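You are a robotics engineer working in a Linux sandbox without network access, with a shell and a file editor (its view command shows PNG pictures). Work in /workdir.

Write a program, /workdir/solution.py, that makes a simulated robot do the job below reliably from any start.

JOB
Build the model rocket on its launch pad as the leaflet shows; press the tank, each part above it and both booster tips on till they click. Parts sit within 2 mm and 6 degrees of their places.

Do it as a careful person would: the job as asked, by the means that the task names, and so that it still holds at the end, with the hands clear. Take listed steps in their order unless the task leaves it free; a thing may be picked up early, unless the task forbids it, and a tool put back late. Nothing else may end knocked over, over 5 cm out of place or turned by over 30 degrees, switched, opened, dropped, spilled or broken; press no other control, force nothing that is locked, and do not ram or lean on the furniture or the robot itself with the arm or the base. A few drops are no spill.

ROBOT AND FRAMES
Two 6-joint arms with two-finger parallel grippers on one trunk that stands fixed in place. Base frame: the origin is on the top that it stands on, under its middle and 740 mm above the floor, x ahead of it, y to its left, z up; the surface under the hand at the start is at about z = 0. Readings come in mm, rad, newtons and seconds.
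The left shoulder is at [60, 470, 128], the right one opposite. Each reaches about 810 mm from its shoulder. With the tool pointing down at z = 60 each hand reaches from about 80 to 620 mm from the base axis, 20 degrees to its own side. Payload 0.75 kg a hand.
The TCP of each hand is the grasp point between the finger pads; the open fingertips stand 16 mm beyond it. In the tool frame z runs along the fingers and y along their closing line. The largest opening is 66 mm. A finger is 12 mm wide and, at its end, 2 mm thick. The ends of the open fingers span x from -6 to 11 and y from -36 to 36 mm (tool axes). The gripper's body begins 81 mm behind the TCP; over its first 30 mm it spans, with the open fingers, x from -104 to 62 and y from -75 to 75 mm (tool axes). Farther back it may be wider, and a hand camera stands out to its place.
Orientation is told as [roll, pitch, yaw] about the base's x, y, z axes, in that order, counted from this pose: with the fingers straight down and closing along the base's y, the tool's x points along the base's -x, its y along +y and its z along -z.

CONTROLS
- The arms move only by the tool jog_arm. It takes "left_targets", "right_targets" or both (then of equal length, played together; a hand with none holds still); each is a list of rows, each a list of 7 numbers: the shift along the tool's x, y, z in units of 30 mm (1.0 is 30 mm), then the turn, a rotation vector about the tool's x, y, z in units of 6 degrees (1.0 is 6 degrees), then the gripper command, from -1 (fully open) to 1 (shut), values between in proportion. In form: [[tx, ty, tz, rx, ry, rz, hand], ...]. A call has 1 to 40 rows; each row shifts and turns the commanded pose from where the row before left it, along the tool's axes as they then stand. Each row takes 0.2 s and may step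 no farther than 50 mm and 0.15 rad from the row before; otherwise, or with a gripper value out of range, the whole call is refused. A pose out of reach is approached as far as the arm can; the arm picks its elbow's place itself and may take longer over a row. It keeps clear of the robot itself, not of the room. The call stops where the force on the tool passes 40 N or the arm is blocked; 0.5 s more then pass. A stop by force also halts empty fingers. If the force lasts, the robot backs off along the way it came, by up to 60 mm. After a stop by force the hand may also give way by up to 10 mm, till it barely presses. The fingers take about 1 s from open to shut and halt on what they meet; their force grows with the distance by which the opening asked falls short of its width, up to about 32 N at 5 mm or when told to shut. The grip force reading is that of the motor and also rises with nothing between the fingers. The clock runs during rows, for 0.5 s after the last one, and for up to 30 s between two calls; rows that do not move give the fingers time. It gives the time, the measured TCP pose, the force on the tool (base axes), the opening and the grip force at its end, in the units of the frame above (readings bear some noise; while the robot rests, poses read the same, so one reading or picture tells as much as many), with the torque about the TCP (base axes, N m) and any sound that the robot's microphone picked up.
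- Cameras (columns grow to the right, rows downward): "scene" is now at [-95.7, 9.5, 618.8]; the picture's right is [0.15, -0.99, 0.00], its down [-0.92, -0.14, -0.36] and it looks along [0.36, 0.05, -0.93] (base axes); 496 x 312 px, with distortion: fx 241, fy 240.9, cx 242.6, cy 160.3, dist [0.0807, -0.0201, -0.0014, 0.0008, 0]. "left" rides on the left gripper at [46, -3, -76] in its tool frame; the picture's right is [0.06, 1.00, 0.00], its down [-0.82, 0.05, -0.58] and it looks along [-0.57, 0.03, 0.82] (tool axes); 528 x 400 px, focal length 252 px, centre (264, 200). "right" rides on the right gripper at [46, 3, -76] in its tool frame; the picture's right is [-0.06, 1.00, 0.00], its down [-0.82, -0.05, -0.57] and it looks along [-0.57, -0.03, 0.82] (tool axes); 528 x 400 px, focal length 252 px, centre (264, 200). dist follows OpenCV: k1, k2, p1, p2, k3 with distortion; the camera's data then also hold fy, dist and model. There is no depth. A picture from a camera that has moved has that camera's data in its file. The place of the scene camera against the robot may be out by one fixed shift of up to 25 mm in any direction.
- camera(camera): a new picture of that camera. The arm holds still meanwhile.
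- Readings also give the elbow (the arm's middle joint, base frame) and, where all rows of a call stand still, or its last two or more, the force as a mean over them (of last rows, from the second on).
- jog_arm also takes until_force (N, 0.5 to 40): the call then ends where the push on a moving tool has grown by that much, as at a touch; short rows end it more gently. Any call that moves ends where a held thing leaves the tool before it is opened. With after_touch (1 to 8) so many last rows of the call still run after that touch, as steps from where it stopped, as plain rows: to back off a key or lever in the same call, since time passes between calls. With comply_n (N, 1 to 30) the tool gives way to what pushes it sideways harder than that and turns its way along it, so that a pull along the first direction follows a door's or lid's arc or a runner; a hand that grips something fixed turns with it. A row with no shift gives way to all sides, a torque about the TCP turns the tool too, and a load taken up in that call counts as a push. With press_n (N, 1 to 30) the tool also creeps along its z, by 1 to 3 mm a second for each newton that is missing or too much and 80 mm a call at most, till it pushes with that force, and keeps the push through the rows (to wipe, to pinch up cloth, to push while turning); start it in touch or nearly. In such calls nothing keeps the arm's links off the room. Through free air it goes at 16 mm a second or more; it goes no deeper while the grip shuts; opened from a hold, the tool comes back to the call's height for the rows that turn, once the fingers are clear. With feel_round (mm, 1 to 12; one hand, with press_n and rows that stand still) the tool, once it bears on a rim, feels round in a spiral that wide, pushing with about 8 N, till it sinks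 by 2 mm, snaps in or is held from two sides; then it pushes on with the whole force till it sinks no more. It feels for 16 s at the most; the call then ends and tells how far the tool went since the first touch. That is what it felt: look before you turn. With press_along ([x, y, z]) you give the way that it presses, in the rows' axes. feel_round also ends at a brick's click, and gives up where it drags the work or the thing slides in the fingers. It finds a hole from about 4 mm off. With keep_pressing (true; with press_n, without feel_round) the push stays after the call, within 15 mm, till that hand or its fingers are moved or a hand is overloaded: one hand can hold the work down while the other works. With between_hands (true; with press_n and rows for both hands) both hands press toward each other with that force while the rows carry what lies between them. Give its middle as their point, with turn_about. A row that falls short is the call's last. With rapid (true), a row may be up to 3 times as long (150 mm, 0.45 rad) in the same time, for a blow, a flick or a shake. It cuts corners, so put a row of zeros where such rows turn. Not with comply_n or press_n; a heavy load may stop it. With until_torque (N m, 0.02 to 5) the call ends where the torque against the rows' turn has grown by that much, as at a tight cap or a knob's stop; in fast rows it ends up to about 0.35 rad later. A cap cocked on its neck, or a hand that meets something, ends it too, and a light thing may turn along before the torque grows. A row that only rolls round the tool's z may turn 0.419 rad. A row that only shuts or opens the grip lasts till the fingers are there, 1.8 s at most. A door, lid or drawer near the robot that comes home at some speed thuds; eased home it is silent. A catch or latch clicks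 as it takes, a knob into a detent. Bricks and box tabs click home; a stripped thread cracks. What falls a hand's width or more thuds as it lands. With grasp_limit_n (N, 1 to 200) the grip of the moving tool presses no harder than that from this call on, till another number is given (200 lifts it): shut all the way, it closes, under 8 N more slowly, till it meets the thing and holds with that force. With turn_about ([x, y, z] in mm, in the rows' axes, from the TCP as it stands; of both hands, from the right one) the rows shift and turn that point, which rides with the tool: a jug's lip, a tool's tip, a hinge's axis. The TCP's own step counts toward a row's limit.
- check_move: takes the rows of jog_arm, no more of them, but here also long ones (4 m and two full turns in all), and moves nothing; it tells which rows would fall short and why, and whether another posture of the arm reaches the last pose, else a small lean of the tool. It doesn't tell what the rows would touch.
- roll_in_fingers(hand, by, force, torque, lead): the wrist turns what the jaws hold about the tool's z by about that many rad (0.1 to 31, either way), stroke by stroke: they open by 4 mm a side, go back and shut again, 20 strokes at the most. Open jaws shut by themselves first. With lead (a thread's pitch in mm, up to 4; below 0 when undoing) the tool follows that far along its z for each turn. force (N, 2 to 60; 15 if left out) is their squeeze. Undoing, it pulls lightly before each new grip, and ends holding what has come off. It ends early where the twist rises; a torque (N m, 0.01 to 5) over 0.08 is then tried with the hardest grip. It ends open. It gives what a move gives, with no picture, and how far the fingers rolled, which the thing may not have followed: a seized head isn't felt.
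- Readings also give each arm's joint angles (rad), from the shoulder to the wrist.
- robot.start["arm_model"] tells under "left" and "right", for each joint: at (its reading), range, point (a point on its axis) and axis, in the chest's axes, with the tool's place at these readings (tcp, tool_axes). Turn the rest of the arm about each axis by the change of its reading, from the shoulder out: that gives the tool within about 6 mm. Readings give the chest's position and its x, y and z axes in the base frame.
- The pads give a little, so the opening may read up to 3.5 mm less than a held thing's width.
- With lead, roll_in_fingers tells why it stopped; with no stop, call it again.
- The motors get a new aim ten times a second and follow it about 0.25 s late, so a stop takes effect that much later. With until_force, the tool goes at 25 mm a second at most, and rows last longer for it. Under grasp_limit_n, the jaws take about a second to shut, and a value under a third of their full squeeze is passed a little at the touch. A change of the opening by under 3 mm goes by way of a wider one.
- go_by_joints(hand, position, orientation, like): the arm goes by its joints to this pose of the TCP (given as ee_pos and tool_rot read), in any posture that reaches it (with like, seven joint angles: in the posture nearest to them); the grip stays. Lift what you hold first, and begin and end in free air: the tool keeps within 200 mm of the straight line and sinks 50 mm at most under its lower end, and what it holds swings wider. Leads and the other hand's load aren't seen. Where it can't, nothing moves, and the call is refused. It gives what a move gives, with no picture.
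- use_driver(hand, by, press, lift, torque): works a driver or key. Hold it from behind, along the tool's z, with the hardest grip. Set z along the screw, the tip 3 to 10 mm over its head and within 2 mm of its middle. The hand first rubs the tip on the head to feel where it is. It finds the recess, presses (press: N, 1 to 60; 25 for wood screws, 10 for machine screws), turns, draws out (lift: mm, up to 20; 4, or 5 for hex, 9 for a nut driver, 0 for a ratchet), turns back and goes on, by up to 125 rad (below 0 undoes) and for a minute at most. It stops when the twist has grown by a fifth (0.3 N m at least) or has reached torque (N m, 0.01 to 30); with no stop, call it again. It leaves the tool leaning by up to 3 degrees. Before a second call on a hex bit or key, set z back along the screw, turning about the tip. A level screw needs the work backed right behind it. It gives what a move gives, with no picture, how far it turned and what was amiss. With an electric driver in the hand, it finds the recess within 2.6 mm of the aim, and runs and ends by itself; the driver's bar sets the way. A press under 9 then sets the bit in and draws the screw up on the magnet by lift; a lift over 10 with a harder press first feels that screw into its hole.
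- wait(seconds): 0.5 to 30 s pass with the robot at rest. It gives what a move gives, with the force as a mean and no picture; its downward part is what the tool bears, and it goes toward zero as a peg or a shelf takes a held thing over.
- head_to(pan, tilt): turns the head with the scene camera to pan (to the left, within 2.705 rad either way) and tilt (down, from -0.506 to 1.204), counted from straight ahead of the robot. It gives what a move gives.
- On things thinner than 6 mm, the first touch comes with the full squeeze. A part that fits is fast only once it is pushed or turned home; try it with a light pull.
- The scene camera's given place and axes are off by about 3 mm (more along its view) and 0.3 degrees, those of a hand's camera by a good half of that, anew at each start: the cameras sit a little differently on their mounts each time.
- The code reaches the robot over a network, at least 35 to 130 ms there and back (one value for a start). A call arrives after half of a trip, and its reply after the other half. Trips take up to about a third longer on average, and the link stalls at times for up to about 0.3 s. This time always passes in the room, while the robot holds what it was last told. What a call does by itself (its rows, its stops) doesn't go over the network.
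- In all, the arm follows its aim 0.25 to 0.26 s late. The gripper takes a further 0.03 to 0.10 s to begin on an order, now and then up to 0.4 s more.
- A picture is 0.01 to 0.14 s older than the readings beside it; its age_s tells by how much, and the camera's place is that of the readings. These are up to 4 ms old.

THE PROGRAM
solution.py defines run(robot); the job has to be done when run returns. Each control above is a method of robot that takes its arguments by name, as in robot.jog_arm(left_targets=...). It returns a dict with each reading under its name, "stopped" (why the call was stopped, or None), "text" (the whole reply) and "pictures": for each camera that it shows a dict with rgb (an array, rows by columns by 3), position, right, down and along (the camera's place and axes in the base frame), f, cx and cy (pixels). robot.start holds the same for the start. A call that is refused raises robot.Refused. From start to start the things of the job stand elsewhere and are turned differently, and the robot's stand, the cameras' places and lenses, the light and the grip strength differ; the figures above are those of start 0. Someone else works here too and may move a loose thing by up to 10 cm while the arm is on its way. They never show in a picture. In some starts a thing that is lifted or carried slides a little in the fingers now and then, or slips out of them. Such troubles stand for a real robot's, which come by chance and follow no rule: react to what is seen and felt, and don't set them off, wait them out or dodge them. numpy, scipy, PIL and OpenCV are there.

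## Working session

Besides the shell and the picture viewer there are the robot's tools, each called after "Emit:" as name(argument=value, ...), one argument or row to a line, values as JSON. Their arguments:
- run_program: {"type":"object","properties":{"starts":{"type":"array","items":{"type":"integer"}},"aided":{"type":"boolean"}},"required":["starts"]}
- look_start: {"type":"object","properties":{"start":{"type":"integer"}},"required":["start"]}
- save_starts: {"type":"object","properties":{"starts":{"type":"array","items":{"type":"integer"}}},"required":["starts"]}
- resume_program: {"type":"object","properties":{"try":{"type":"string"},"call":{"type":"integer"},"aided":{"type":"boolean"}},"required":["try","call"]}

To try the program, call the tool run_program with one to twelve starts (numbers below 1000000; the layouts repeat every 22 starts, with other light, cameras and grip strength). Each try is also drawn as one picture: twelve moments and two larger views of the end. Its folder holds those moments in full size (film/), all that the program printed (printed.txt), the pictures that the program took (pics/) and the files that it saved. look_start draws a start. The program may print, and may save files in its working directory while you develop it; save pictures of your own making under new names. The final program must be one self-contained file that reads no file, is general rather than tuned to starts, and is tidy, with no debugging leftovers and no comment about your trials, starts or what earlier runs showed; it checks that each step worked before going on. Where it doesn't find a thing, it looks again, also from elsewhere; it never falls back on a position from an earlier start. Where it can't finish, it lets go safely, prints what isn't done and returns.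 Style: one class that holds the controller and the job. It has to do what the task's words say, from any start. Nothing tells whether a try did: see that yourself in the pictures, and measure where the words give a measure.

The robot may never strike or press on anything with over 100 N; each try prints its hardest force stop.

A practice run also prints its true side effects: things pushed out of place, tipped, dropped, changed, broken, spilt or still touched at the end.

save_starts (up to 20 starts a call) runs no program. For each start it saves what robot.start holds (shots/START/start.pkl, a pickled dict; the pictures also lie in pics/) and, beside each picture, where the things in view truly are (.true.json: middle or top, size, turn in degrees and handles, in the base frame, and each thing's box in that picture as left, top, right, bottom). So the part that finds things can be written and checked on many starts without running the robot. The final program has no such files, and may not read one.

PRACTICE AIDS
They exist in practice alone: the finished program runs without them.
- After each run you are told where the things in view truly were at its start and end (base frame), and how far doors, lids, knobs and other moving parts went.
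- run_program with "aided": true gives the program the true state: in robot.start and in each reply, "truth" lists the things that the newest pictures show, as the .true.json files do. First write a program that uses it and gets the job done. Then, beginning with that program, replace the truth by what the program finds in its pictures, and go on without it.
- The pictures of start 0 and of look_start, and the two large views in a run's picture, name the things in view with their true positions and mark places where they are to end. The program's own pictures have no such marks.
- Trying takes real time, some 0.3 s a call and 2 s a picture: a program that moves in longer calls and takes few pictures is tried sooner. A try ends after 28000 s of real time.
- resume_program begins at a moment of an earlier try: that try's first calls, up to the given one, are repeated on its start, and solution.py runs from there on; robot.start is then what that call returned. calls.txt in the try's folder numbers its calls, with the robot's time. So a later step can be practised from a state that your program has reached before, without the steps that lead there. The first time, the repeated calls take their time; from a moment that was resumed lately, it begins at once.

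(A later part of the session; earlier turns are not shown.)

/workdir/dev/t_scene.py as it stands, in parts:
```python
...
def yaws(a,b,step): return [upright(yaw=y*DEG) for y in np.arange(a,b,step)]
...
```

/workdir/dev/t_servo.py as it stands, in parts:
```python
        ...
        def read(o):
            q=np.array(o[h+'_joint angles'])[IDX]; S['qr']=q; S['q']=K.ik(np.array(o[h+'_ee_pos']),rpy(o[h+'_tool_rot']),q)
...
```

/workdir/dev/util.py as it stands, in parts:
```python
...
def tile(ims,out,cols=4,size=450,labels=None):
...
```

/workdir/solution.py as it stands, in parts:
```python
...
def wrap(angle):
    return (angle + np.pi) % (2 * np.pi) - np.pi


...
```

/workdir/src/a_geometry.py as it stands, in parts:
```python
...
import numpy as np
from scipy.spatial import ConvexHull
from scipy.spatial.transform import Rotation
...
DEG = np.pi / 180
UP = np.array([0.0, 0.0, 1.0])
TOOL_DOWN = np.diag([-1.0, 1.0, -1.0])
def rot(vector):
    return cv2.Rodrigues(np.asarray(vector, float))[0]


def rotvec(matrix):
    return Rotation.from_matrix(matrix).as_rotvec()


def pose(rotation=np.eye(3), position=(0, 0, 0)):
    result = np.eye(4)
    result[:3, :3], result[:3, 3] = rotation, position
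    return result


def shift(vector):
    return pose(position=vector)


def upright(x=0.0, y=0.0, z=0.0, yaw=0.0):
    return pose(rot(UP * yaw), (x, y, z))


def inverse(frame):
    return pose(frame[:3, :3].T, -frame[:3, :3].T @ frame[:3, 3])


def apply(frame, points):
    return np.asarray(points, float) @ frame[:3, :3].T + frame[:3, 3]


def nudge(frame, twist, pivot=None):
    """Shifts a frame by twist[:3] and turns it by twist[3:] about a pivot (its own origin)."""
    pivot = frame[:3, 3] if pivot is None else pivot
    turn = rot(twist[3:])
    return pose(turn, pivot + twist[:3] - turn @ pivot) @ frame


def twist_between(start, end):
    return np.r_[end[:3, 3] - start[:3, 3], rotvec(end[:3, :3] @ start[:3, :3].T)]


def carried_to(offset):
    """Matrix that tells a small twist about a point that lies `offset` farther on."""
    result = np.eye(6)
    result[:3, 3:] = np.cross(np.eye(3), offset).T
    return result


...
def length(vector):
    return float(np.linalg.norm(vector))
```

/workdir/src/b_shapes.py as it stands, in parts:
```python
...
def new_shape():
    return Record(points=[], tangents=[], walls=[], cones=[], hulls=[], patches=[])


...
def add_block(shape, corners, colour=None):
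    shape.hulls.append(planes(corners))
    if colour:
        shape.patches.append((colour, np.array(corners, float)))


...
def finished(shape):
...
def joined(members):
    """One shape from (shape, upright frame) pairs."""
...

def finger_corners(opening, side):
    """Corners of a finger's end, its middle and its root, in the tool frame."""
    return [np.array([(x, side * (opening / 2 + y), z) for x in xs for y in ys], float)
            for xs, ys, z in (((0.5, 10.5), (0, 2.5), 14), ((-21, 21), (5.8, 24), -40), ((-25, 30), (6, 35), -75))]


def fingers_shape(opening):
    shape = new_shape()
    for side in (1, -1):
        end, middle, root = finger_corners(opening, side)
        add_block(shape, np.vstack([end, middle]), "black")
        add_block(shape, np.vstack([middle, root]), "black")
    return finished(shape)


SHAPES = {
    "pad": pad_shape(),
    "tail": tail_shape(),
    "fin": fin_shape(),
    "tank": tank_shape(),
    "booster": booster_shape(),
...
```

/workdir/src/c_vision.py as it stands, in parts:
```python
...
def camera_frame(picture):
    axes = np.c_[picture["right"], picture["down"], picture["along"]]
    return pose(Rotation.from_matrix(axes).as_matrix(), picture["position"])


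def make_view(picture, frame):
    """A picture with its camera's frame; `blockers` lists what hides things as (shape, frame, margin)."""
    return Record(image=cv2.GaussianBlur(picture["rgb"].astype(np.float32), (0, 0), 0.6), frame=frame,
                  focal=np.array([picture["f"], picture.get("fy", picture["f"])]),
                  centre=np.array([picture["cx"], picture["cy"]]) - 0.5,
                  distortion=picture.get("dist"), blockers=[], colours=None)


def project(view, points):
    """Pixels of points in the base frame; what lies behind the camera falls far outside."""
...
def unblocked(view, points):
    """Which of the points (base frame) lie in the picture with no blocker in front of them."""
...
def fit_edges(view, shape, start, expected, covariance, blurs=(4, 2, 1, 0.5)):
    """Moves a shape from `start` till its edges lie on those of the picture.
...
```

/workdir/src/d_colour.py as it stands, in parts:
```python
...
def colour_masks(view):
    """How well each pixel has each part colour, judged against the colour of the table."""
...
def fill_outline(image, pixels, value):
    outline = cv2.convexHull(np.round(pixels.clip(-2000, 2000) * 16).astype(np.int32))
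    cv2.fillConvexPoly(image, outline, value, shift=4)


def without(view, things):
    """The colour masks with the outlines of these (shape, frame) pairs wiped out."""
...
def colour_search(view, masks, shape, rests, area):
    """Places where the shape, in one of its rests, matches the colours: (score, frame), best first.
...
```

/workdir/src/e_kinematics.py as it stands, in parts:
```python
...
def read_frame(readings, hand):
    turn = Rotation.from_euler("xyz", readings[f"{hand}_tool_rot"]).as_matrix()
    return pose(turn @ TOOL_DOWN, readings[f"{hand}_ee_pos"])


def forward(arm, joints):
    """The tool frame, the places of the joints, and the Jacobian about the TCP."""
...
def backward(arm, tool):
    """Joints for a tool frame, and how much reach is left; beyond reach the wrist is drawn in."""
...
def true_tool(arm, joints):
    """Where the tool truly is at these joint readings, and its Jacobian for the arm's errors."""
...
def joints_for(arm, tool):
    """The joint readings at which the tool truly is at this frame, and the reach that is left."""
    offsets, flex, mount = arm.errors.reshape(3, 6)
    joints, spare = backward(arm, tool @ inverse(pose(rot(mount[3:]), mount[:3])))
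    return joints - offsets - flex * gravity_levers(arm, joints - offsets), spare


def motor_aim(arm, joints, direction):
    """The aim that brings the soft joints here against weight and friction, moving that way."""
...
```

```bash
cd /workdir; cat > src/f_tables.py <<'E'
# --------------------------------------------------------------------------------- clearance

FULL_OPENING = 66.0
PINCH = np.array([5.0, 0.0, 8.0])        # where the pads hold a part, in the tool frame
BODY_BALLS = np.array(
    [(x, y, z, 4) for x in np.linspace(-104, 62, 8) for y in (-35, -12, 12, 35) for z in (-81, -111)]
    + [(x, y, z, 4) for x in np.linspace(-45, 45, 5) for y in (-75, -55, 55, 75) for z in (-81, -111)]
    + [(0, 0, z, 50) for z in (-140, -170, -200)], float)


def hand_balls(opening):
    """The gripper as balls (x, y, z, radius) in the tool frame."""
    points = []
    for side in (1, -1):
        end, middle, root = finger_corners(opening, side)
        points += [*np.linspace(end + 1.5 * UP, middle, 8), *np.linspace(middle, root, 4)[1:]]
    points = np.array(points)
    points = np.vstack([*points, *(points[:, :2] + points[:, 2:]) / 2])
    return np.vstack([np.c_[points, np.zeros(len(points))], BODY_BALLS])


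def robot_distance(points, shoulders):
    """Distance from the camera's mast and the bases of the arms."""
    x, y, z = points.T
    distances = [np.hypot(0.93 * (x + 4 + 0.38 * np.maximum(z - 96, 0)), y) - 27,
                 np.maximum(np.hypot(x, y) - 56, z - 70)]
    for shoulder in shoulders:
        radial = np.hypot(x - shoulder[0], y - shoulder[1])
        distances += [np.maximum(radial - 92, z - 110), np.maximum(radial - 66, z - 175)]
    return np.min(distances, 0)


def shape_distance(shape, frame, balls):
    """The least distance between a shape and some balls; far ones count as 50 mm."""
    local = apply(inverse(frame), balls[:, :3])
    near = np.linalg.norm(local - shape.middle, axis=1) - balls[:, 3] < shape.radius + 50
    if not near.any():
        return 50.0
    return min(((local[near] @ solid[:, :3].T + solid[:, 3]).max(1) - balls[near, 3]).min() for solid in shape.solids)


# ----------------------------------------------------------------------------------- the job

def part(width, hold, turns, symmetry, seats, entry, clicks):
    """How a part is gripped and where it goes.

    width: across the fingers; hold: the point to pinch; turns: the hand's turns about the part
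    (degrees); symmetry: in how many turns it looks the same; seats: its frames on the pad;
    entry: how far above its seat it first meets the rocket; clicks: whether it is pressed on.
    """
    return Record(width=width, hold=hold, turns=turns, symmetry=symmetry, seats=seats, entry=entry, clicks=clicks)


ROUND = 24
PARTS = {
    "tail": part(52, (0, 0, 38), (0, 90), 2, [upright(z=15)], 20, False),
    "fin": part(5, (17, 0, 33), (0, 180), 1,
                [upright(yaw=yaw * DEG) @ shift((16.95, 0, 21)) for yaw in (45, 135, 225, 315)], 54, False),
    "tank": part(52, (0, 0, 34), (90,), 2, [upright(z=75)], 11.8, True),
    "booster": part(27, (0, 0, 80), (0,), ROUND, [upright(x, 0, 24) for x in (41.2, -41.2)], 72, False),
    "tip": part(27, (0, 0, 9), (0,), ROUND, [upright(x, 0, 114) for x in (41.2, -41.2)], 6, True),
    "adapter": part(52, (0, 0, 9), (0,), ROUND, [upright(z=133)], 9, True),
    "upper stage": part(38, (0, 0, 20), (0,), ROUND, [upright(z=155)], 9, True),
    "nose": part(38, (0, 0, 10), (0,), ROUND, [upright(z=195)], 9, True),
}
LEANS = (0, 10, -10, 20, -20, 30, -30, 40, 50, 60)
TABLE_AREA = (-130, 520, -480, 480)


def grasp_frame(kind, turn, lean):
    """The tool in the part's frame; a positive lean brings the camera's side down."""
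    turned = rot(UP * turn * DEG) @ rot((0, -lean * DEG, 0)) @ TOOL_DOWN
    return pose(turned, PARTS[kind].hold) @ shift(-PINCH)


def turned_frames(count, span=2 * np.pi):
    return [upright(yaw=span * index / count) for index in range(count)]


E
cat > src/g_class1.py <<'E'
class RocketBuilder:
    """Drives the two arms, keeps track of the things on the table, and builds the rocket."""

    def __init__(self, robot):
        self.robot = robot
        self.readings = dict(robot.start)
        self.heard = ""
        self.arms = [self.new_arm(hand, 18 * index) for index, hand in enumerate(("left", "right"))]
        offsets = np.array([0.9, 1.0, 1.0, 2.0, 2.0, 1.5]) * DEG
        flex = np.array([0.01, 1.5, 2.0, 8.0, 8.0, 0.01]) * DEG
        mount = np.array([1.5, 1.5, 1.5, 0.4 * DEG, 0.4 * DEG, 0.4 * DEG])
        self.covariance = np.diag(np.tile(np.r_[offsets, flex, mount], 2) ** 2)
        self.things = []
        self.rocket = None
        self.mounted = []
        self.scene_shift = np.zeros(3)

    def new_arm(self, hand, slot):
        model, chest = self.readings["arm_model"][hand], np.array(self.readings["chest position"])
        _, shoulder, elbow, _, wrist, _ = np.array(model["point"])[JOINTS] + chest
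        tool = read_frame(self.readings, hand)
        arm = Record(hand=hand, slots=slice(slot, slot + 18), shoulder=shoulder,
                     lengths=[length(elbow - shoulder), length(wrist - elbow), length(model["tcp"] + chest - wrist)],
                     limits=np.array(model["range"])[JOINTS].T, errors=np.zeros(18),
                     camera=inverse(tool) @ camera_frame(self.readings["pictures"][hand]),
                     direction=np.zeros(6), bias=np.zeros(6), command=tool, in_step=False,
                     opening=FULL_OPENING, held=None, grip=None, parked=False)
        arm.joints = arm.goal = backward(arm, tool)[0]
        return arm

    # ------------------------------------------------------------------------ moving the arms

    def call(self, control, **arguments):
        """Runs a control of the robot and takes in its readings."""
        reply = getattr(self.robot, control)(**arguments)
        self.readings.update(reply)
        self.heard += reply["text"]
        for arm in self.arms:
            joints = backward(arm, read_frame(self.readings, arm.hand))[0]
            drift = np.r_[np.zeros(12), np.full(3, 0.5), np.full(3, 0.002)] ** 2 * length(joints - arm.joints)
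            self.covariance[arm.slots, arm.slots] += np.diag(drift)
            arm.joints = joints
        return reply

    def tool(self, arm):
        return true_tool(arm, arm.joints)[0]

    def width(self, arm):
        return self.readings[f"{arm.hand}_grip_width"]

    def send(self, arm, frames, **options):
        """Commands these tool frames in turn; tells whether the arm got through them all."""
        grip, rows = 1 - 2 * arm.opening / FULL_OPENING, []
        for frame in frames:
            start, twist = arm.command, twist_between(arm.command, frame)
            pieces = int(max(length(twist[:3]) / 48, length(twist[3:]) / 0.145)) + 1
            for piece in range(pieces):
                reached = nudge(start, twist * (piece + 1) / pieces)
                step = inverse(arm.command) @ reached
                rows.append(np.r_[step[:3, 3] / 30, rotvec(step[:3, :3]) / (6 * DEG), grip].tolist())
                arm.command = reached
        for first in range(0, len(rows), 40):
            reply = self.call("jog_arm", **{f"{arm.hand}_targets": rows[first:first + 40]}, **options)
            if reply["stopped"] or "out of reach" in reply["text"]:
                arm.command, arm.goal, arm.in_step = read_frame(self.readings, arm.hand), arm.joints, False
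                return False
        return True

    def get_in_step(self, arm):
        """Gives the robot an absolute aim, after a stop has left its aim unknown."""
        arm.bias, arm.direction, arm.goal = np.zeros(6), np.zeros(6), arm.joints
        frame = forward(arm, motor_aim(arm, arm.joints, arm.direction))[0]
        try:
            self.call("go_by_joints", hand=arm.hand, position=frame[:3, 3].tolist(),
                      orientation=Rotation.from_matrix(frame[:3, :3] @ TOOL_DOWN).as_euler("xyz").tolist(),
                      like=list(self.readings[f"{arm.hand}_joint angles"]))
        except self.robot.Refused:
            pass
        arm.command, arm.in_step = frame, True

    def follow(self, arm, legs, step=35, learn=True, **options):
        """Moves along legs (lists of joint readings), easing into and out of each."""
        frames = []
        for leg in legs:
            leg = np.vstack([arm.goal, leg])
            tools = [forward(arm, joints)[0] for joints in leg]
            twists = [twist_between(a, b) for a, b in zip(tools, tools[1:])]
            effort = np.cumsum([0] + [max(length(t[:3]) / step, length(t[3:]) / 0.125, 1e-6) for t in twists])
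            speeds = np.ones(int(effort[-1]) + 2)
            speeds[0], speeds[-2:] = 0.6, (0.7, 0.3)
            for progress in np.cumsum(speeds) / speeds.sum() * effort[-1]:
                joints = np.array([np.interp(progress, effort, column) for column in leg.T])
                arm.direction = np.clip(arm.direction + (joints - arm.goal) / 0.0015, -1, 1)
                arm.goal = joints
                frames.append(forward(arm, motor_aim(arm, joints, arm.direction))[0])
        arm.parked = False
        arrived = self.send(arm, frames, **options)
        if arrived and learn:
            arm.bias = np.clip(arm.bias + 0.6 * np.abs(arm.direction) * (arm.goal - arm.joints), -0.03, 0.03)
            arm.direction[(arm.goal - arm.joints) * arm.direction < -0.003] = 0
            arm.goal = arm.joints
        return arrived

    def line(self, arm, start, end):
        """Joint readings along a straight move of the tool."""
        twist = twist_between(start, end)
        count = int(max(length(twist[:3]) / 20, length(twist[3:]) / 0.15)) + 1
        return [joints_for(arm, nudge(start, twist * (index + 1) / count))[0] for index in range(count)]

    def glide(self, arm, target, step=20, **options):
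        return self.follow(arm, [self.line(arm, true_tool(arm, arm.goal)[0], target)], step, **options)

    def settle(self, arm, target, tolerance, point=PINCH):
        """Glides to a frame and corrects till a point of the tool is that close sideways."""
        for _ in range(5):
            if not self.glide(arm, target, step=15):
                raise RuntimeError(f"the {arm.hand} arm was stopped")
            miss = apply(self.tool(arm), point) - apply(target, point)
            if length(miss[:2]) < tolerance and abs(miss[2]) < tolerance + 0.7:
                break

    def set_opening(self, arm, opening):
        arm.opening = min(opening, FULL_OPENING)
        self.send(arm, [arm.command] * 2)

    # ------------------------------------------------------------------------- keeping clear

    def clearance(self, arm, joints, opening, load=None, ignore=()):
        """The least distance from the arm and its load (points in the tool frame) to the room."""
        tool, places, _ = forward(arm, joints + arm.errors[:6])
        balls = hand_balls(opening)
        fingers = balls[:, 3] == 0
        balls[:, :3] = apply(tool, balls[:, :3])
        distances = [(robot_distance(balls[:-3, :3], [each.shoulder for each in self.arms]) - balls[:-3, 3]).min() + 4,
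                     (balls[:, 2] - balls[:, 3] + 10 * fingers).min()]
        balls = np.vstack([balls, np.c_[np.linspace(places[2], places[4], 7), np.full(7, 40)]])
        if load is not None:
            balls = np.vstack([balls, np.c_[apply(tool, load), np.zeros(len(load))]])
            distances += [robot_distance(balls[-len(load):, :3], [each.shoulder for each in self.arms]).min(),
                          balls[-len(load):, 2].min()]
        distances += [shape_distance(thing.shape, thing.frame, balls) for thing in self.things
                      if thing is not arm.held and not any(thing is other for other in ignore)]
        return min(distances)

    def within_limits(self, arm, joints):
        return ((joints > arm.limits[0] + 0.06) & (joints < arm.limits[1] - 0.06)).all() and joints[4] > SAFE_WRIST_BEND

    def travel(self, arm, target):
        """Goes up, across and down to a frame, as low as keeps the arm and its load clear."""
        if not arm.in_step:
            self.get_in_step(arm)
        for other in self.arms:
            if other is not arm and not other.parked and target is not None:
                self.travel(other, None)
        parking = target is None
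        if parking:
            target = pose(TOOL_DOWN, (arm.shoulder[0] + 230, arm.shoulder[1], 240))
        load = None if arm.held is None else apply(arm.grip, arm.held.shape.corners[::2])
        start, routes = self.tool(arm), []
        low, high = sorted((start[2, 3], target[2, 3]))
        for level in (low, high, high + 40, high + 90, max(high, 150) + 140):
            ends = [shift(UP * max(level - frame[2, 3], 0)) @ frame for frame in (start, target)]
            first, last = (joints_for(arm, frame)[0] for frame in ends)
            drawn_in = np.r_[(first[0] + last[0]) / 2, -0.35, 1.75, 0, 1.7, (first[5] + last[5]) / 2]
            for corners in ([first, last], [first, drawn_in, last])[:1 + (level > high)]:
                across = np.vstack([np.linspace(a, b, int(np.abs(b - a).dot((20, 15, 15, 3, 8, 3))) + 2)[1:]
                                    for a, b in zip(corners, corners[1:])])
                rise, fall = self.line(arm, start, ends[0]), self.line(arm, ends[1], target)
                gaps = [self.clearance(arm, joints, arm.opening, load) for joints in (rise[-1], *across)]
                detour = level - low + 60 * (len(corners) - 2)
                legs = [rise] * (level > start[2, 3] + 1) + [across] + [fall] * (level > target[2, 3] + 1)
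                routes.append((min(*gaps, 22) - detour / 40, legs))
            if max(route[0] for route in routes) >= 22 - (level + 40 - low) / 40:
                break
        if not self.follow(arm, max(routes, key=lambda route: route[0])[1]):
            raise RuntimeError(f"the {arm.hand} arm was stopped on its way")
        arm.parked = parking

E
cat > src/g_class2.py <<'E'
    # ------------------------------------------------------------------ keeping track of things

    def add_thing(self, kind, frame):
        size = len(self.covariance)
        self.covariance = np.pad(self.covariance, (0, 6))
        thing = Record(kind=kind, shape=SHAPES[kind], slots=slice(size, size + 6))
        self.things.append(thing)
        self.place_roughly(thing, frame)
        return thing

    def place_roughly(self, thing, frame, spread=20, turn=0.5):
        """Forgets what was known of a thing's place but for this rough frame."""
        thing.frame = frame
        self.covariance[thing.slots] = self.covariance[:, thing.slots] = 0
        self.covariance[thing.slots, thing.slots] = np.diag(np.array([spread, spread, 0.4, 0.004, 0.004, turn]) ** 2)

    def relative_jacobian(self, arm, thing):
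        """How the filter's errors move a thing as the arm's camera sees it."""
        tool, jacobian = true_tool(arm, arm.joints)
        result = np.zeros((6, len(self.covariance)))
        result[:, arm.slots] = -carried_to(thing.frame[:3, 3] - tool[:3, 3]) @ jacobian
        result[:, thing.slots] = np.eye(6)
        return result

    def absorb(self, arm, thing, fit):
        """Updates the arms' errors and the things' places with an edge fit."""
        jacobian = self.relative_jacobian(arm, thing)
        lever = carried_to(fit.frame[:3, 3] - apply(fit.frame, thing.shape.middle))
        floor = lever @ np.diag(np.array([0.35, 0.35, 0.5, 0.008, 0.008, 0.008]) ** 2) @ lever.T
        soften = np.linalg.inv(np.eye(6) + fit.information @ floor)
        information = soften @ fit.information
        pull = information @ twist_between(thing.frame, fit.frame) + soften @ fit.pull
        cross = self.covariance @ jacobian.T
        gain = cross @ np.linalg.inv(np.eye(6) + information @ jacobian @ cross)
        change = gain @ pull
        self.covariance -= gain @ information @ cross.T
        self.covariance = (self.covariance + self.covariance.T) / 2
        for each in self.arms:
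            each.errors = each.errors + change[each.slots]
        for each in self.things:
            each.frame = nudge(each.frame, change[each.slots])

    def hand_view(self, arm, picture=None):
        """A new picture of the hand's camera, or the given one placed by the newest estimates."""
        picture = picture or self.robot.camera(camera=arm.hand)["pictures"][arm.hand]
        view = make_view(picture, self.tool(arm) @ arm.camera)
        view.picture = picture
        return view

    def aim_view(self, arm, view, target):
        """Places the view by the newest estimates and lists what may hide the target in it."""
        tool = self.tool(arm)
        view.frame = tool @ arm.camera
        if arm.held is not None:
            arm.held.frame = tool @ arm.grip
        near = [thing for thing in self.things if thing is not target
                and length(thing.frame[:2, 3] - target.frame[:2, 3]) < 150]
        view.blockers = [(fingers_shape(self.width(arm)), tool, 2.0)] + [(thing.shape, thing.frame, 1.0) for thing in near]

    def colour_share(self, view, shape, frame):
        """How well the colours inside the shape's outline agree with it."""
        masks, shares = colour_masks(view), []
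        for colour, corners in shape.patches:
            points = apply(frame, 0.65 * corners + 0.35 * corners.mean(0))
            columns, rows = project(view, points[unblocked(view, points)]).round().astype(int).T
            allowed = {each for each, _ in shape.patches} | {"pale" if colour in ("white", "grey") else colour}
            shares += list(np.max([masks[each][rows, columns] for each in allowed], 0))
        return np.mean(shares) if shares else 0.0

    def good_fit(self, view, thing, fit):
        return fit.score > 0.4 and fit.matched > 20 and self.colour_share(view, thing.shape, fit.frame) > 0.5

    def relative_covariance(self, arm, thing):
        jacobian = self.relative_jacobian(arm, thing)
        return jacobian @ self.covariance @ jacobian.T + np.diag(np.array([0.7, 0.7, 0.7, 0.007, 0.007, 0.01]) ** 2)

    def locate(self, arm, view, thing, radius=130):
        """Finds a thing in the view, where it was or within a radius; tells whether that worked."""
        self.aim_view(arm, view, thing)
        covariance = self.relative_covariance(arm, thing)
        known = covariance[0, 0] + covariance[1, 1] < 6 ** 2
        if known:
            fit = fit_edges(view, thing.shape, thing.frame, thing.frame, covariance)
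            if self.good_fit(view, thing, fit) and length(fit.frame[:2, 3] - thing.frame[:2, 3]) < 7:
                self.absorb(arm, thing, fit)
                return True
        if not radius:
            return False
        covariance += np.diag(np.array([30, 30, 0, 0, 0, 0.5]) ** 2)
        fits = [fit_edges(view, thing.shape, start, start, covariance) for start in self.guesses(view, thing, radius)]
        fits = [fit for fit in fits if self.good_fit(view, thing, fit)]
        if not fits:
            return False
        best = max(fits, key=lambda fit: fit.score)
        turn = best.frame[:3, :3] @ thing.frame[:3, :3].T
        level = shift(-thing.frame[:3, 3] * (1, 1, 0)) @ thing.frame
        self.place_roughly(thing, upright(*best.frame[:2, 3], 0, np.arctan2(turn[1, 0], turn[0, 0])) @ level, 40)
        self.absorb(arm, thing, best)
        return True

    def guesses(self, view, thing, radius):
        """Frames near a thing's last place where the colours suit it."""
        shape, (x, y, _) = thing.shape, apply(thing.frame, thing.shape.middle)
        same = [other for other in self.things if other is not thing and other.kind != "rack"]
        masks = without(view, [(other.shape, other.frame) for other in same if other.kind != thing.kind])
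        rest = shift(-thing.frame[:3, 3] * (1, 1, 0)) @ thing.frame
        outline_turns = {"fin": 24, "tank": 24}.get(thing.kind, 12 if shape is not SHAPES[thing.kind] else 1)
        rests = [turned @ rest for turned in turned_frames(outline_turns)]
        frames = []
        for score, frame in colour_search(view, masks, shape, rests, (x - radius, x + radius, y - radius, y + radius)):
            centre = apply(frame, shape.middle)
            taken = any(other.kind == thing.kind and length(apply(other.frame, shape.middle) - centre) < 22 for other in same)
            if score > 0.3 and not taken and length(centre[:2] - (x, y)) < 1.4 * radius:
                frames.append(frame)
        if thing.kind in ("pad", "tail"):
            return [frame @ turned for frame in frames[:1] for turned in turned_frames(12, np.pi)]
        return frames[:3]

    def check_grip(self, arm, view):
        """Measures how the held part sits in the fingers; tells whether it is still there."""
        thing = arm.held
        if self.width(arm) < 0.5 * PARTS[thing.kind].width:
            return False
        self.aim_view(arm, view, thing)
        del view.blockers[1:]
        tool = self.tool(arm)
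        spread = carried_to(thing.frame[:3, 3] - apply(tool, PINCH)) @ np.kron(np.eye(2), tool[:3, :3])
        covariance = spread @ np.diag(np.array([3, 2, 3, 1.2 * DEG, 5 * DEG, 3 * DEG]) ** 2) @ spread.T
        fit = fit_edges(view, thing.shape, thing.frame, thing.frame, covariance, (8, 4, 2, 1, 0.5))
        if fit.score < 0.5:
            slips = [nudge(thing.frame, np.r_[-UP * drop, tool[:3, 1] * swing * DEG], apply(tool, PINCH))
                     for drop in (-4, 0, 4, 8, 13) for swing in (-10, 0, 10)]
            fit = max((fit_edges(view, thing.shape, slip, slip, covariance) for slip in slips), key=lambda each: each.matched)
        if not self.good_fit(view, thing, fit):
            return False
        thing.frame, arm.grip = fit.frame, inverse(tool) @ fit.frame
        return True

    # ------------------------------------------------------------------------------ the survey

    def scene_view(self):
        picture = self.robot.camera(camera="scene")["pictures"]["scene"]
        view = make_view(picture, shift(self.scene_shift) @ camera_frame(picture))
        masks = colour_masks(view)
        table = cv2.erode((masks["table"] > 0.5).astype(np.uint8), np.ones((5, 5)))
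        on_table = np.zeros(table.shape, np.float32)
        fill_outline(on_table, cv2.findNonZero(table), 1)
        for mask in masks.values():
            mask *= cv2.dilate(on_table, np.ones((5, 5)))
        return view

    def survey(self):
        """Finds everything roughly with the scene camera."""
        view = self.scene_view()
        searches = [("leaflet", LEAFLET_FOOT, [upright(yaw=yaw * DEG) for yaw in range(-48, 49, 4)]),
                    ("pad", SHAPES["pad"], turned_frames(1)), ("tank", SHAPES["tank"], turned_frames(15, np.pi)),
                    ("rack", FULL_RACK, turned_frames(45)), ("stand", SHAPES["stand"], turned_frames(15, np.pi))]
        searches += [(kind, SHAPES[kind], turned_frames(1))
                     for kind in ("tail", "booster", "booster", "upper stage", "nose", "adapter", "tip", "tip")]
        for kind, shape, rests in searches:
            masks = without(view, [(thing.shape, thing.frame) for thing in self.things])
            score, frame = colour_search(view, masks, shape, rests, TABLE_AREA)[0]
            self.add_thing(kind, frame)
            if kind == "rack":
                for y in (-69, -23, 23, 69):
                    self.add_thing("fin", frame @ shift((-24.5, y, 5)))
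        self.rocket = next(thing for thing in self.things if thing.kind == "pad")

E
cat > src/g_class3.py <<'E'
    # -------------------------------------------------------------------------------- planning

    def reach_cost(self, arm, tool, rise):
        """The strain of holding the tool here and `rise` above, or infinity if out of reach."""
        joints, spare = backward(arm, tool)
        above, spare_above = backward(arm, shift(UP * rise) @ tool)
        spare = min(spare, spare_above)
        if spare < 8 or not (self.within_limits(arm, joints) and self.within_limits(arm, above)):
            return np.inf
        slant = np.arccos(np.clip(-tool[2, 2], -1, 1))
        return (2 * max(1 - spare / 70, 0) ** 2 + 0.08 * joints[5] ** 2 + 3 * max(abs(joints[5]) - 2.7, 0)
                + 2.5 * slant ** 2 + 0.5 * joints[3] ** 2)

    def best_turn(self, arm, kind, frame, grasp, rise, opening, bound=np.inf):
        """Of the turns in which a part looks the same, the best to hold it in: (cost, frame)."""
        frames = [frame @ turned for turned in turned_frames(PARTS[kind].symmetry)]
        costs = [self.reach_cost(arm, each @ grasp, rise) for each in frames]
        best = (np.inf, None)
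        for index in np.argsort(costs):
            if costs[index] >= min(best[0], bound):
                break
            tool = frames[index] @ grasp
            gap = min(self.clearance(arm, joints_for(arm, shift(UP * up) @ tool)[0], opening) for up in (0, rise / 2))
            cost = costs[index] + max(7 - gap, 0) ** 2 / 8
            if cost < best[0]:
                best = (cost, frames[index])
        return best

    def working_opening(self, kind):
        return min(PARTS[kind].width + 20, FULL_OPENING)

    def plan_for(self, thing, seat, arms):
        """The best arm and grasp to take a part to a seat."""
        kind, best = thing.kind, Record(cost=np.inf)
        for lean in LEANS:
            for arm in arms:
                for turn in PARTS[kind].turns:
                    grasp = grasp_frame(kind, turn, lean)
                    cost = 3 * (kind == "fin" and turn == 180) + 0.3 * arm.parked
                    pick, frame = self.best_turn(arm, kind, thing.frame, grasp, 40, self.working_opening(kind), best.cost - cost)
                    if cost + pick < best.cost:
                        cost += pick
                        cost += self.best_turn(arm, kind, self.rocket.frame @ seat, grasp, PARTS[kind].entry + 15,
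                                               PARTS[kind].width + 10, best.cost - cost)[0]
                        if cost < best.cost:
                            best = Record(cost=cost, arm=arm, thing=thing, seat=seat, grasp=inverse(thing.frame) @ frame @ grasp)
        return best

    def free_seats(self, kind):
        return [seat for seat in PARTS[kind].seats if not any(seat is used for _, used in self.mounted)]

    def plan(self, kind):
        """The next part of a kind with its seat, chosen so that the others can follow."""
        things, seats = [thing for thing in self.things if thing.kind == kind], self.free_seats(kind)
        plans = [[self.plan_for(thing, seat, self.arms) for seat in seats] for thing in things]
        rows, columns = linear_sum_assignment([[min(plan.cost, 1e3) for plan in row] for row in plans])
        return min((plans[row][column] for row, column in zip(rows, columns)), key=lambda plan: plan.cost)

E
sed -i 's/^from scipy.spatial import ConvexHull/from scipy.optimize import linear_sum_assignment\nfrom scipy.spatial import ConvexHull/' src/a_geometry.py
```

```text
(no output)
```

```bash
cd /workdir; cat > /tmp/v.py <<'E'
exec(open('/workdir/dev/util.py').read())
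L=pickle.load(open('runs/005_start0/log.pkl','rb')); last={}; ims=[];lab=[]; seen=set()
for i,(n,k,o) in enumerate(L):
    last={**last,**o}
    if n=='camera' and k['camera']!='scene':
        h=k['camera']; w=round(last[h+'_grip_width']/3)
        if (h,w) in seen: continue
        seen.add((h,w)); ims.append(o['pictures'][h]['rgb'][:,:,::-1]); lab.append(f"{i} {h} w={last[h+'_grip_width']} z={last[h+'_ee_pos'][2]}")
tile(ims[:9],'pics/t.png',3,528,lab)
E
python /tmp/v.py
```

```text
(no output)
```

View /workdir/pics/t.png

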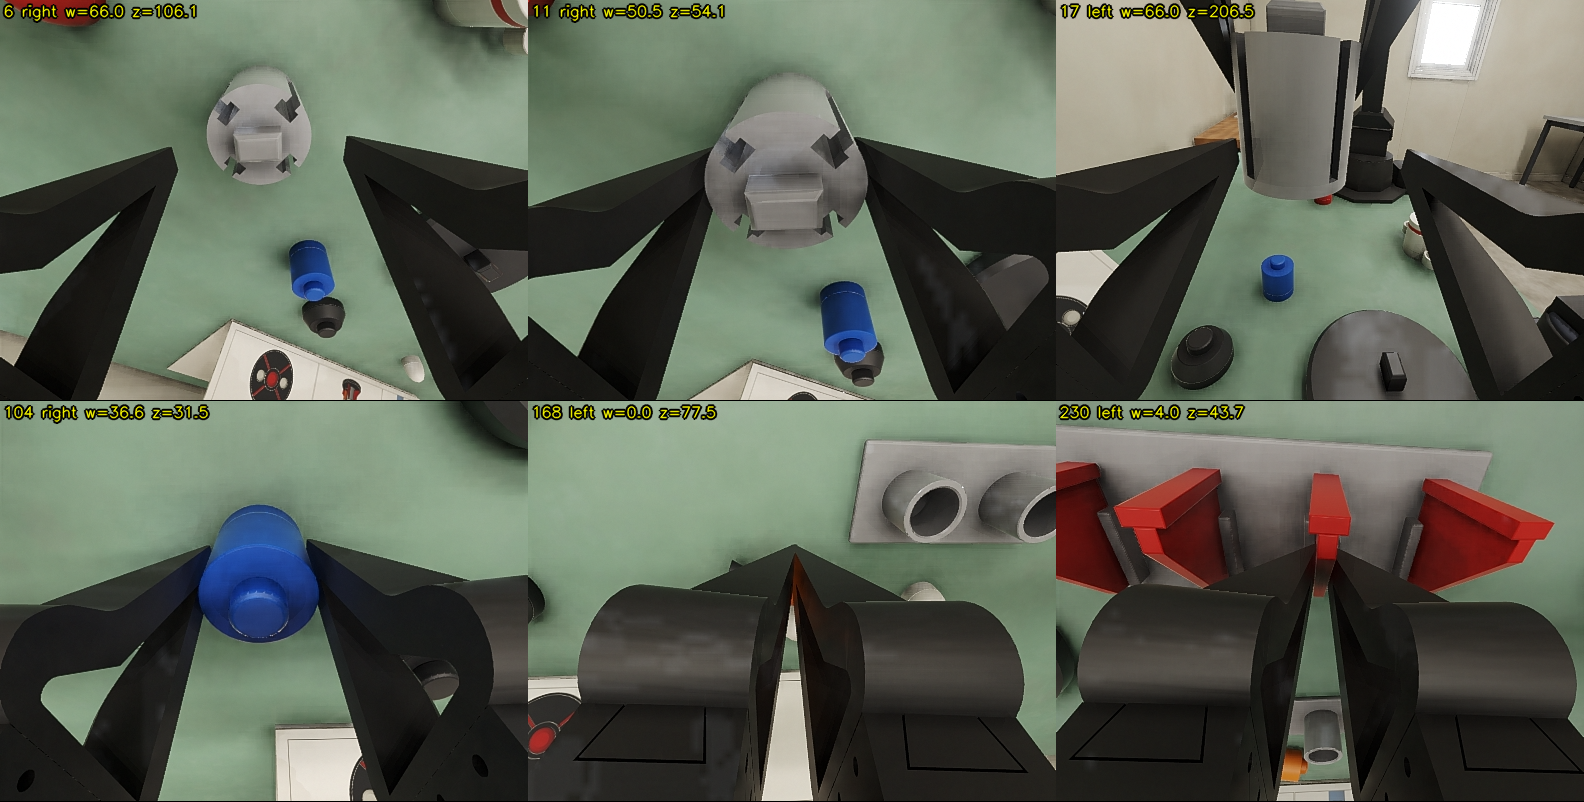

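```bash
cd /workdir; python - <<'E'
s=open('src/b_shapes.py').read()
a=s.index('def finger_corners'); b=s.index('SHAPES = {')
s=s[:a]+'''def finger_corners(opening, side):
    """Corners of a finger's cross-sections from its end to its root, in the tool frame."""
    sections = (((0.5, 10.5), (0, 2.5), 14), ((-21, 21), (4, 24), -40),
                ((-23, 30), (2.5, 29), -48), ((-25, 32), (2.5, 35), -78))
    return [np.array([(x, side * (opening / 2 + y), z) for x in xs for y in ys]) for xs, ys, z in sections]


def fingers_shape(opening):
    shape = new_shape()
    for side in (1, -1):
        sections = finger_corners(opening, side)
        for pair in zip(sections, sections[1:]):
            add_block(shape, np.vstack(pair), "black")
    return finished(shape)


'''+s[b:]
open('src/b_shapes.py','w').write(s)
s=open('src/f_tables.py').read()
s=s.replace('''        end, middle, root = finger_corners(opening, side)
        points += [*np.linspace(end + 1.5 * UP, middle, 8), *np.linspace(middle, root, 4)[1:]]''','''        end, middle, *root = finger_corners(opening, side)
        points += [*np.linspace(end + 1.5 * UP, middle, 8), *np.linspace(*root, 3)]''')
open('src/f_tables.py','w').write(s)
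E
cat > src/g_class4.py <<'E'
    # --------------------------------------------------------------------------------- the job

    def look_at(self, arm, thing, tool):
        self.travel(arm, tool)
        return self.locate(arm, self.hand_view(arm), thing)

    def overview(self, arm, thing, distance, yaws, tilt=25):
        """The least awkward frame from which the camera sees a thing from that far."""
        middle, options = apply(thing.frame, thing.shape.middle), []
        for yaw in yaws:
            for lean in (0, 15, 30, 45, -15):
                turn = rot(UP * yaw) @ rot((0, -lean * DEG, 0)) @ TOOL_DOWN
                sight = turn @ rot((0, -tilt * DEG, 0)) @ UP
                tool = pose(turn, middle - distance * sight - turn @ arm.camera[:3, 3])
                cost = self.reach_cost(arm, tool, 0) + 2 * abs(wrap(yaw - yaws[0]))
                if cost < np.inf:
                    cost += max(20 - self.clearance(arm, joints_for(arm, tool)[0], arm.opening), 0) ** 2 / 30
                options.append((cost, tool))
        return min(options, key=lambda option: option[0])[1]

    def calibrate(self, arm):
        """Looks at the pad from three sides, which shows the errors of the arm's joints."""
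        toward = self.rocket.frame[:2, 3] - arm.shoulder[:2]
        for turn, distance in ((0.0, 230), (-1.3, 200), (1.3, 200)):
            yaw = np.arctan2(toward[1], toward[0]) + turn
            self.look_at(arm, self.rocket, self.overview(arm, self.rocket, distance, yaw + np.array([0, 0.4, -0.4]), 30))
        arm.calibrated = True

    def pick(self, plan):
        arm, thing = plan.arm, plan.thing
        arm.opening = FULL_OPENING
        tool = thing.frame @ plan.grasp
        yaw = np.arctan2(-tool[0, 1], tool[1, 1])
        if not self.look_at(arm, thing, self.overview(arm, thing, 200, yaw + np.array([0, 0.5, -0.5, 1.2, -1.2]))):
            raise RuntimeError(f"the {thing.kind} is not to be seen")
        plan = self.plan_for(thing, plan.seat, [arm])
        rise = thing.shape.height - PARTS[thing.kind].hold[2] + 20
        if not self.look_at(arm, thing, shift(UP * rise) @ thing.frame @ plan.grasp):
            raise RuntimeError(f"the {thing.kind} is not to be seen")
        arm.opening = self.working_opening(thing.kind)
        self.settle(arm, shift(UP * (rise - 6)) @ thing.frame @ plan.grasp, 2.5)
        self.settle(arm, thing.frame @ plan.grasp, 1.2)
        self.set_opening(arm, 0)
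        arm.held, arm.grip = thing, inverse(self.tool(arm)) @ thing.frame
        pinch = apply(inverse(arm.grip), PINCH)
        arm.grip = pose(rot((-np.arcsin(-arm.grip[1, 2]) * 0, 0, 0))) @ arm.grip
        arm.grip[1, 3] -= apply(arm.grip, PARTS[thing.kind].hold)[1]
        self.glide(arm, shift(UP * 25) @ self.tool(arm))

    def place(self, plan):
        arm, thing = plan.arm, plan.thing
        kind, entry = thing.kind, PARTS[thing.kind].entry
        seat = inverse(self.rocket.frame) @ self.best_turn(
            arm, kind, self.rocket.frame @ plan.seat, inverse(arm.grip), entry + 15, PARTS[kind].width + 10)[1]

        def tool_at(height):
            return self.rocket.frame @ shift(UP * height) @ seat @ inverse(arm.grip)

        def look():
            view = self.hand_view(arm)
            if not self.check_grip(arm, view):
                raise RuntimeError(f"the {kind} is not in the fingers")
            return self.locate(arm, view, self.rocket)

        sides = [shift(UP * (entry + 22)) @ tool_at(0) @ shift((-8, y, 0)) for y in ((0,) if kind == "fin" else (65, -65))]
        self.travel(arm, min(sides, key=lambda tool: self.reach_cost(arm, tool, 0)
                             + max(15 - self.clearance(arm, joints_for(arm, tool)[0], PARTS[kind].width), 0)))
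        look()
        self.glide(arm, tool_at(entry + 16))
        foot = apply(arm.grip, (0, 0, 0))
        self.settle(arm, tool_at(entry + 8), 1.5, foot)
        look()
        self.insert(arm, tool_at, kind)
        self.set_opening(arm, PARTS[kind].width + 12)
        arm.held = None
        thing.frame = self.rocket.frame @ seat
        self.glide(arm, shift(UP * (thing.shape.height - PARTS[kind].hold[2] + 25)) @ self.tool(arm))
        self.set_opening(arm, FULL_OPENING)
        self.things.remove(thing) if False else None
        self.things = [each for each in self.things if each is not thing]
        self.mounted.append((kind, plan.seat))
        self.rocket.shape = joined([(SHAPES["pad"], np.eye(4))] + [(SHAPES[k], s) for k, s in self.mounted])
        self.locate(arm, self.hand_view(arm), self.rocket)

    def insert(self, arm, tool_at, kind):
        entry, foot = PARTS[kind].entry, apply(arm.grip, (0, 0, 0))
        self.settle(arm, tool_at(entry + 2.5), 0.6, foot)
        self.heard = ""
        heights = [entry - 3, entry - 7] + ([entry / 2, 8, 3] if entry > 15 else []) + [0, -3] + ([-6, -9, -12, -15, -18] if PARTS[kind].clicks else [])
        for height in heights:
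            ok = self.glide(arm, tool_at(height), step=8, learn=False)
            miss = apply(self.tool(arm), foot) - apply(tool_at(0), foot)
            print("  ins", kind, height, miss.round(1), self.readings[f"{arm.hand}_wrist_force"], ok, "click" in self.heard)
            if not ok or "click" in self.heard or miss[2] - height > 14:
                break
        print("   ", self.readings["text"][-200:] if "click" in self.heard else "")
        arm.goal = arm.joints
        if arm.in_step:
            self.send(arm, [forward(arm, motor_aim(arm, arm.joints, 0 * arm.direction))[0]])

    def mount(self, kind):
        plan = self.plan(kind)
        if not plan.arm.calibrated:
            self.calibrate(plan.arm)
            plan = self.plan(kind)
        self.pick(plan)
        self.place(plan)

    def begin(self):
        for arm in self.arms:
            self.travel(arm, None)
        self.call("head_to", pan=0.0, tilt=1.2)
        self.survey()

    def build(self):
        if self.rocket is None:
            self.begin()
        for kind in [kind for kind, each in PARTS.items() for _ in each.seats][len(self.mounted):]:
            self.mount(kind)
        for arm in self.arms:
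            self.travel(arm, None)


def run(robot):
    cv2.setNumThreads(1)
    RocketBuilder(robot).build()
E
sed -i 's/held=None, grip=None, parked=False)/held=None, grip=None, parked=False, calibrated=False)/' src/g_class1.py
cat > dev/harness.py <<'E'


# ======== dev harness (not part of the final program)
import pickle as _pk, time as _time, traceback as _tb, copy as _copy, os as _os
np.set_printoptions(suppress=True, linewidth=200, precision=2)
_LOG = []; _N = [0]; _F = open("trace.txt", "w", buffering=1); _T = [0.0]
def note(*a): print(f"[{_N[0]} t{_T[0]:.0f}]", *a, file=_F)
_print = print
def print(*a, **k):
    if "file" in k: return _print(*a, **k)
    note(*a)
    if not str(a[0]).startswith(" "): _print(*a)
class _Proxy:
    def __init__(s, r): s._r = r; s.start = r.start; s.Refused = r.Refused
    def __getattr__(s, name):
        def f(**k):
            try: o = getattr(s._r, name)(**k)
            except s._r.Refused as e:
                _N[0] += 1; note("REFUSED", name, str(e)[:300]); raise
            _N[0] += 1; _T[0] = o.get("time", _T[0])
            d = dict(o)
            if "pictures" in d: d["pictures"] = {c: {**p, "rgb": cv2.imencode(".png", p["rgb"])[1]} for c, p in d["pictures"].items()}
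            _LOG.append(("call", _N[0], name, k, d))
            extra = [l for l in o["text"].split("\n") if any(w in l for w in ("click", "thud", "sound", "out of reach", "stopp"))]
            if o.get("stopped") or extra: note("!", name, o.get("stopped"), [l[:250] for l in extra])
            return o
        return f
def _deg(T): return np.r_[T[:3, 3], rotvec(T[:3, :3]) / DEG].round(1)
class _Dev(RocketBuilder):
    def _rec(s, what, arm, view, thing, ok, **k):
        _LOG.append(("fit", _N[0], what, dict(kind=thing.kind, mounted=list(s.mounted), frame=thing.frame.copy(), cam=s.tool(arm) @ arm.camera, tool=s.tool(arm), hand=arm.hand, width=s.width(arm), ok=ok, joints=arm.joints, errors=arm.errors, fit=s.__dict__.get("_fit"), cam0=view.frame.copy(), held=None if arm.held is None else (arm.held.kind, arm.grip.copy()), **k)))
    def good_fit(s, view, thing, fit):
        ok = RocketBuilder.good_fit(s, view, thing, fit)
        s._cands = s.__dict__.get("_cands", []) + [f"{fit.score:.2f}/{fit.matched:.0f}/{s.colour_share(view, thing.shape, fit.frame):.2f}"]
        s._fit = fit
        return ok
    def absorb(s, arm, thing, fit):
        s._fit = fit; s._inn = twist_between(thing.frame, fit.frame) * [1, 1, 1, 1 / DEG, 1 / DEG, 1 / DEG]
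        RocketBuilder.absorb(s, arm, thing, fit)
    def locate(s, arm, view, thing, *a, **k):
        s._cands = []; s._inn = None; t = _time.process_time(); before = thing.frame
        ok = RocketBuilder.locate(s, arm, view, thing, *a, **k)
        note("  locate", arm.hand[0], thing.kind, ok, _deg(thing.frame), "moved %.1f" % length(thing.frame[:3, 3] - before[:3, 3]), "inn", None if s._inn is None else s._inn.round(1), *s._cands[:4], "best %.2f" % s._fit.score if ok else "", "%.1fs" % (_time.process_time() - t))
        s._rec("locate", arm, view, thing, ok); return ok
    def check_grip(s, arm, view, *a, **k):
        s._cands = []; thing = arm.held; g = arm.grip
        ok = RocketBuilder.check_grip(s, arm, view, *a, **k)
        h = PARTS[thing.kind].hold
        note("  grip", thing.kind, ok, "w", s.width(arm), "hold", (apply(arm.grip, h) - PINCH).round(1), "axis", (arm.grip[:2, 2] / DEG).round(1), "chg", (apply(arm.grip, (0, 0, 0)) - apply(g, (0, 0, 0))).round(1), (rotvec(arm.grip[:3, :3] @ g[:3, :3].T) / DEG).round(1), *s._cands)
        s._rec("grip", arm, view, thing, ok); return ok
    def settle(s, arm, target, tolerance, point=PINCH):
        n = _N[0]; r = RocketBuilder.settle(s, arm, target, tolerance, point)
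        note("  settle", tolerance, _N[0] - n, (apply(s.tool(arm), point) - apply(target, point)).round(1), "bias", (arm.bias * 1000).round()); return r
    def plan(s, kind, *a, **k):
        t = _time.process_time(); p = RocketBuilder.plan(s, kind, *a, **k)
        if p.cost < np.inf: note("plan", kind, p.arm.hand, "cost %.1f" % p.cost, "at", p.thing.frame[:3, 3].round(), "lean", round(np.arcsin(np.clip(p.grasp[2, 0], -1, 1)) / DEG), "%.1fs" % (_time.process_time() - t))
        return p
    def mount(s, kind, *a, **k):
        st = {k: v for k, v in s.__dict__.items() if k not in ("robot", "readings") and not k.startswith("_")}
        _pk.dump(st, open(f"state_{_N[0]}.pkl", "wb")); note("==== step", len(s.mounted), kind, "cpu %.0f" % _time.process_time())
        return RocketBuilder.mount(s, kind, *a, **k)
def run(robot):
    cv2.setNumThreads(1); r = _Proxy(robot)
    if RESUME:
        b = _Dev.__new__(_Dev); b.__dict__.update(_pk.load(open(f"/workdir/runs/{RESUME[0]}/state_{RESUME[1]}.pkl", "rb"))); b.robot = r; _N[0] = RESUME[1]
        b.readings = {}
        for e in _pk.load(open(f"/workdir/runs/{RESUME[0]}/log.pkl", "rb")):
            if e[0] == "call" and e[1] <= RESUME[1]: b.readings.update(e[4])
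        _LOG.append(("call", _N[0], "resume", {}, {k: v for k, v in b.readings.items() if k != "pictures"}))
        for t in b.things: t.shape = joined([(SHAPES["pad"], np.eye(4))] + [(SHAPES[k], s) for k, s, *_ in b.mounted]) if t is b.rocket and b.mounted else SHAPES[t.kind]
        b.mounted = [(k, min(PARTS[k].seats, key=lambda q: length(q - s))) for k, s in b.mounted]
    else: b = _Dev(r)
    try: b.build()
    except Exception: note(_tb.format_exc()); _print(_tb.format_exc()[-600:])
    finally:
        note("errors", *[(a.errors * np.r_[np.full(12, 1 / DEG), 1, 1, 1, np.full(3, 1 / DEG)]).round(1) for a in b.arms], "cpu %.0f" % _time.process_time())
        _pk.dump(_LOG, open("log.pkl", "wb"))
E
cat > dev/build.sh <<'E'
#!/bin/bash
# usage: build.sh final | dev [run call]
cd /workdir
cat src/*.py > solution.py
if [ "$1" != final ]; then
  if [ -n "$2" ]; then echo "RESUME = ('$2', $3)" >> solution.py; else echo "RESUME = None" >> solution.py; fi
  cat dev/harness.py >> solution.py
  [ -f dev/extra.py ] && cat dev/extra.py >> solution.py
fi
python -c "import ast;ast.parse(open('solution.py').read())" && wc -l solution.py
E
chmod +x dev/build.sh; dev/build.sh dev
cat > dev/fake.py <<'E'
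# offline dry run: ideal robot, returns the start's pictures
import sys,pickle,os
os.makedirs('/tmp/fake',exist_ok=True); os.chdir('/tmp/fake')
exec(open('/workdir/solution.py').read())
class Fake:
    Refused=ValueError
    def __init__(s,n):
        s.start=pickle.load(open(f'/workdir/shots/{n}/start.pkl','rb')); s.T={h:read_frame(s.start,h) for h in('left','right')}; s.o={k:v for k,v in s.start.items() if k!='pictures'}
    def rd(s):
        for h,T in s.T.items(): s.o[h+'_ee_pos']=T[:3,3].tolist(); s.o[h+'_tool_rot']=Rotation.from_matrix(T[:3,:3]@TOOL_DOWN).as_euler('xyz').tolist()
        return dict(s.o)
    def jog_arm(s,**k):
        for h in s.T:
            for r in k.get(h+'_targets',[]): s.T[h]=s.T[h]@pose(rot(np.array(r[3:6])*6*DEG),np.array(r[:3])*30); s.o['time']+=.2
        return s.rd()
    def go_by_joints(s,hand,position,orientation,like=None): s.T[hand]=pose(Rotation.from_euler('xyz',orientation).as_matrix()@TOOL_DOWN,position); return s.rd()
    def head_to(s,**k): return s.rd()
    def camera(s,camera): return dict(text='',pictures={camera:s.start['pictures'][camera]})
if __name__=='__main__':
    _Dev.locate=lambda *a,**k:True; _Dev.check_grip=lambda *a,**k:True
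    run(Fake(int(sys.argv[1])))
E
time python dev/fake.py 0; grep -v "settle\|ins " /tmp/fake/trace.txt | head -60
```

```text
1311 solution.py
Traceback (most recent call last):
  File "<string>", line 1307, in run
  File "<string>", line 1224, in build
  File "<string>", line 1218, in begin
  File "<string>", line 874, in travel
TypeError: can't multiply sequence by non-int of type 'numpy.bool'

[1 t0] Traceback (most recent call last):
  File "<string>", line 1307, in run
  File "<string>", line 1224, in build
  File "<string>", line 1218, in begin
  File "<string>", line 874, in travel
TypeError: can't multiply sequence by non-int of type 'numpy.bool'

[1 t0] errors [0. 0. 0. 0. 0. 0. 0. 0. 0. 0. 0. 0. 0. 0. 0. 0. 0. 0.] [0. 0. 0. 0. 0. 0. 0. 0. 0. 0. 0. 0. 0. 0. 0. 0. 0. 0.] cpu 1
real	0m1.351s
user	0m1.267s
sys	0m0.226s
```

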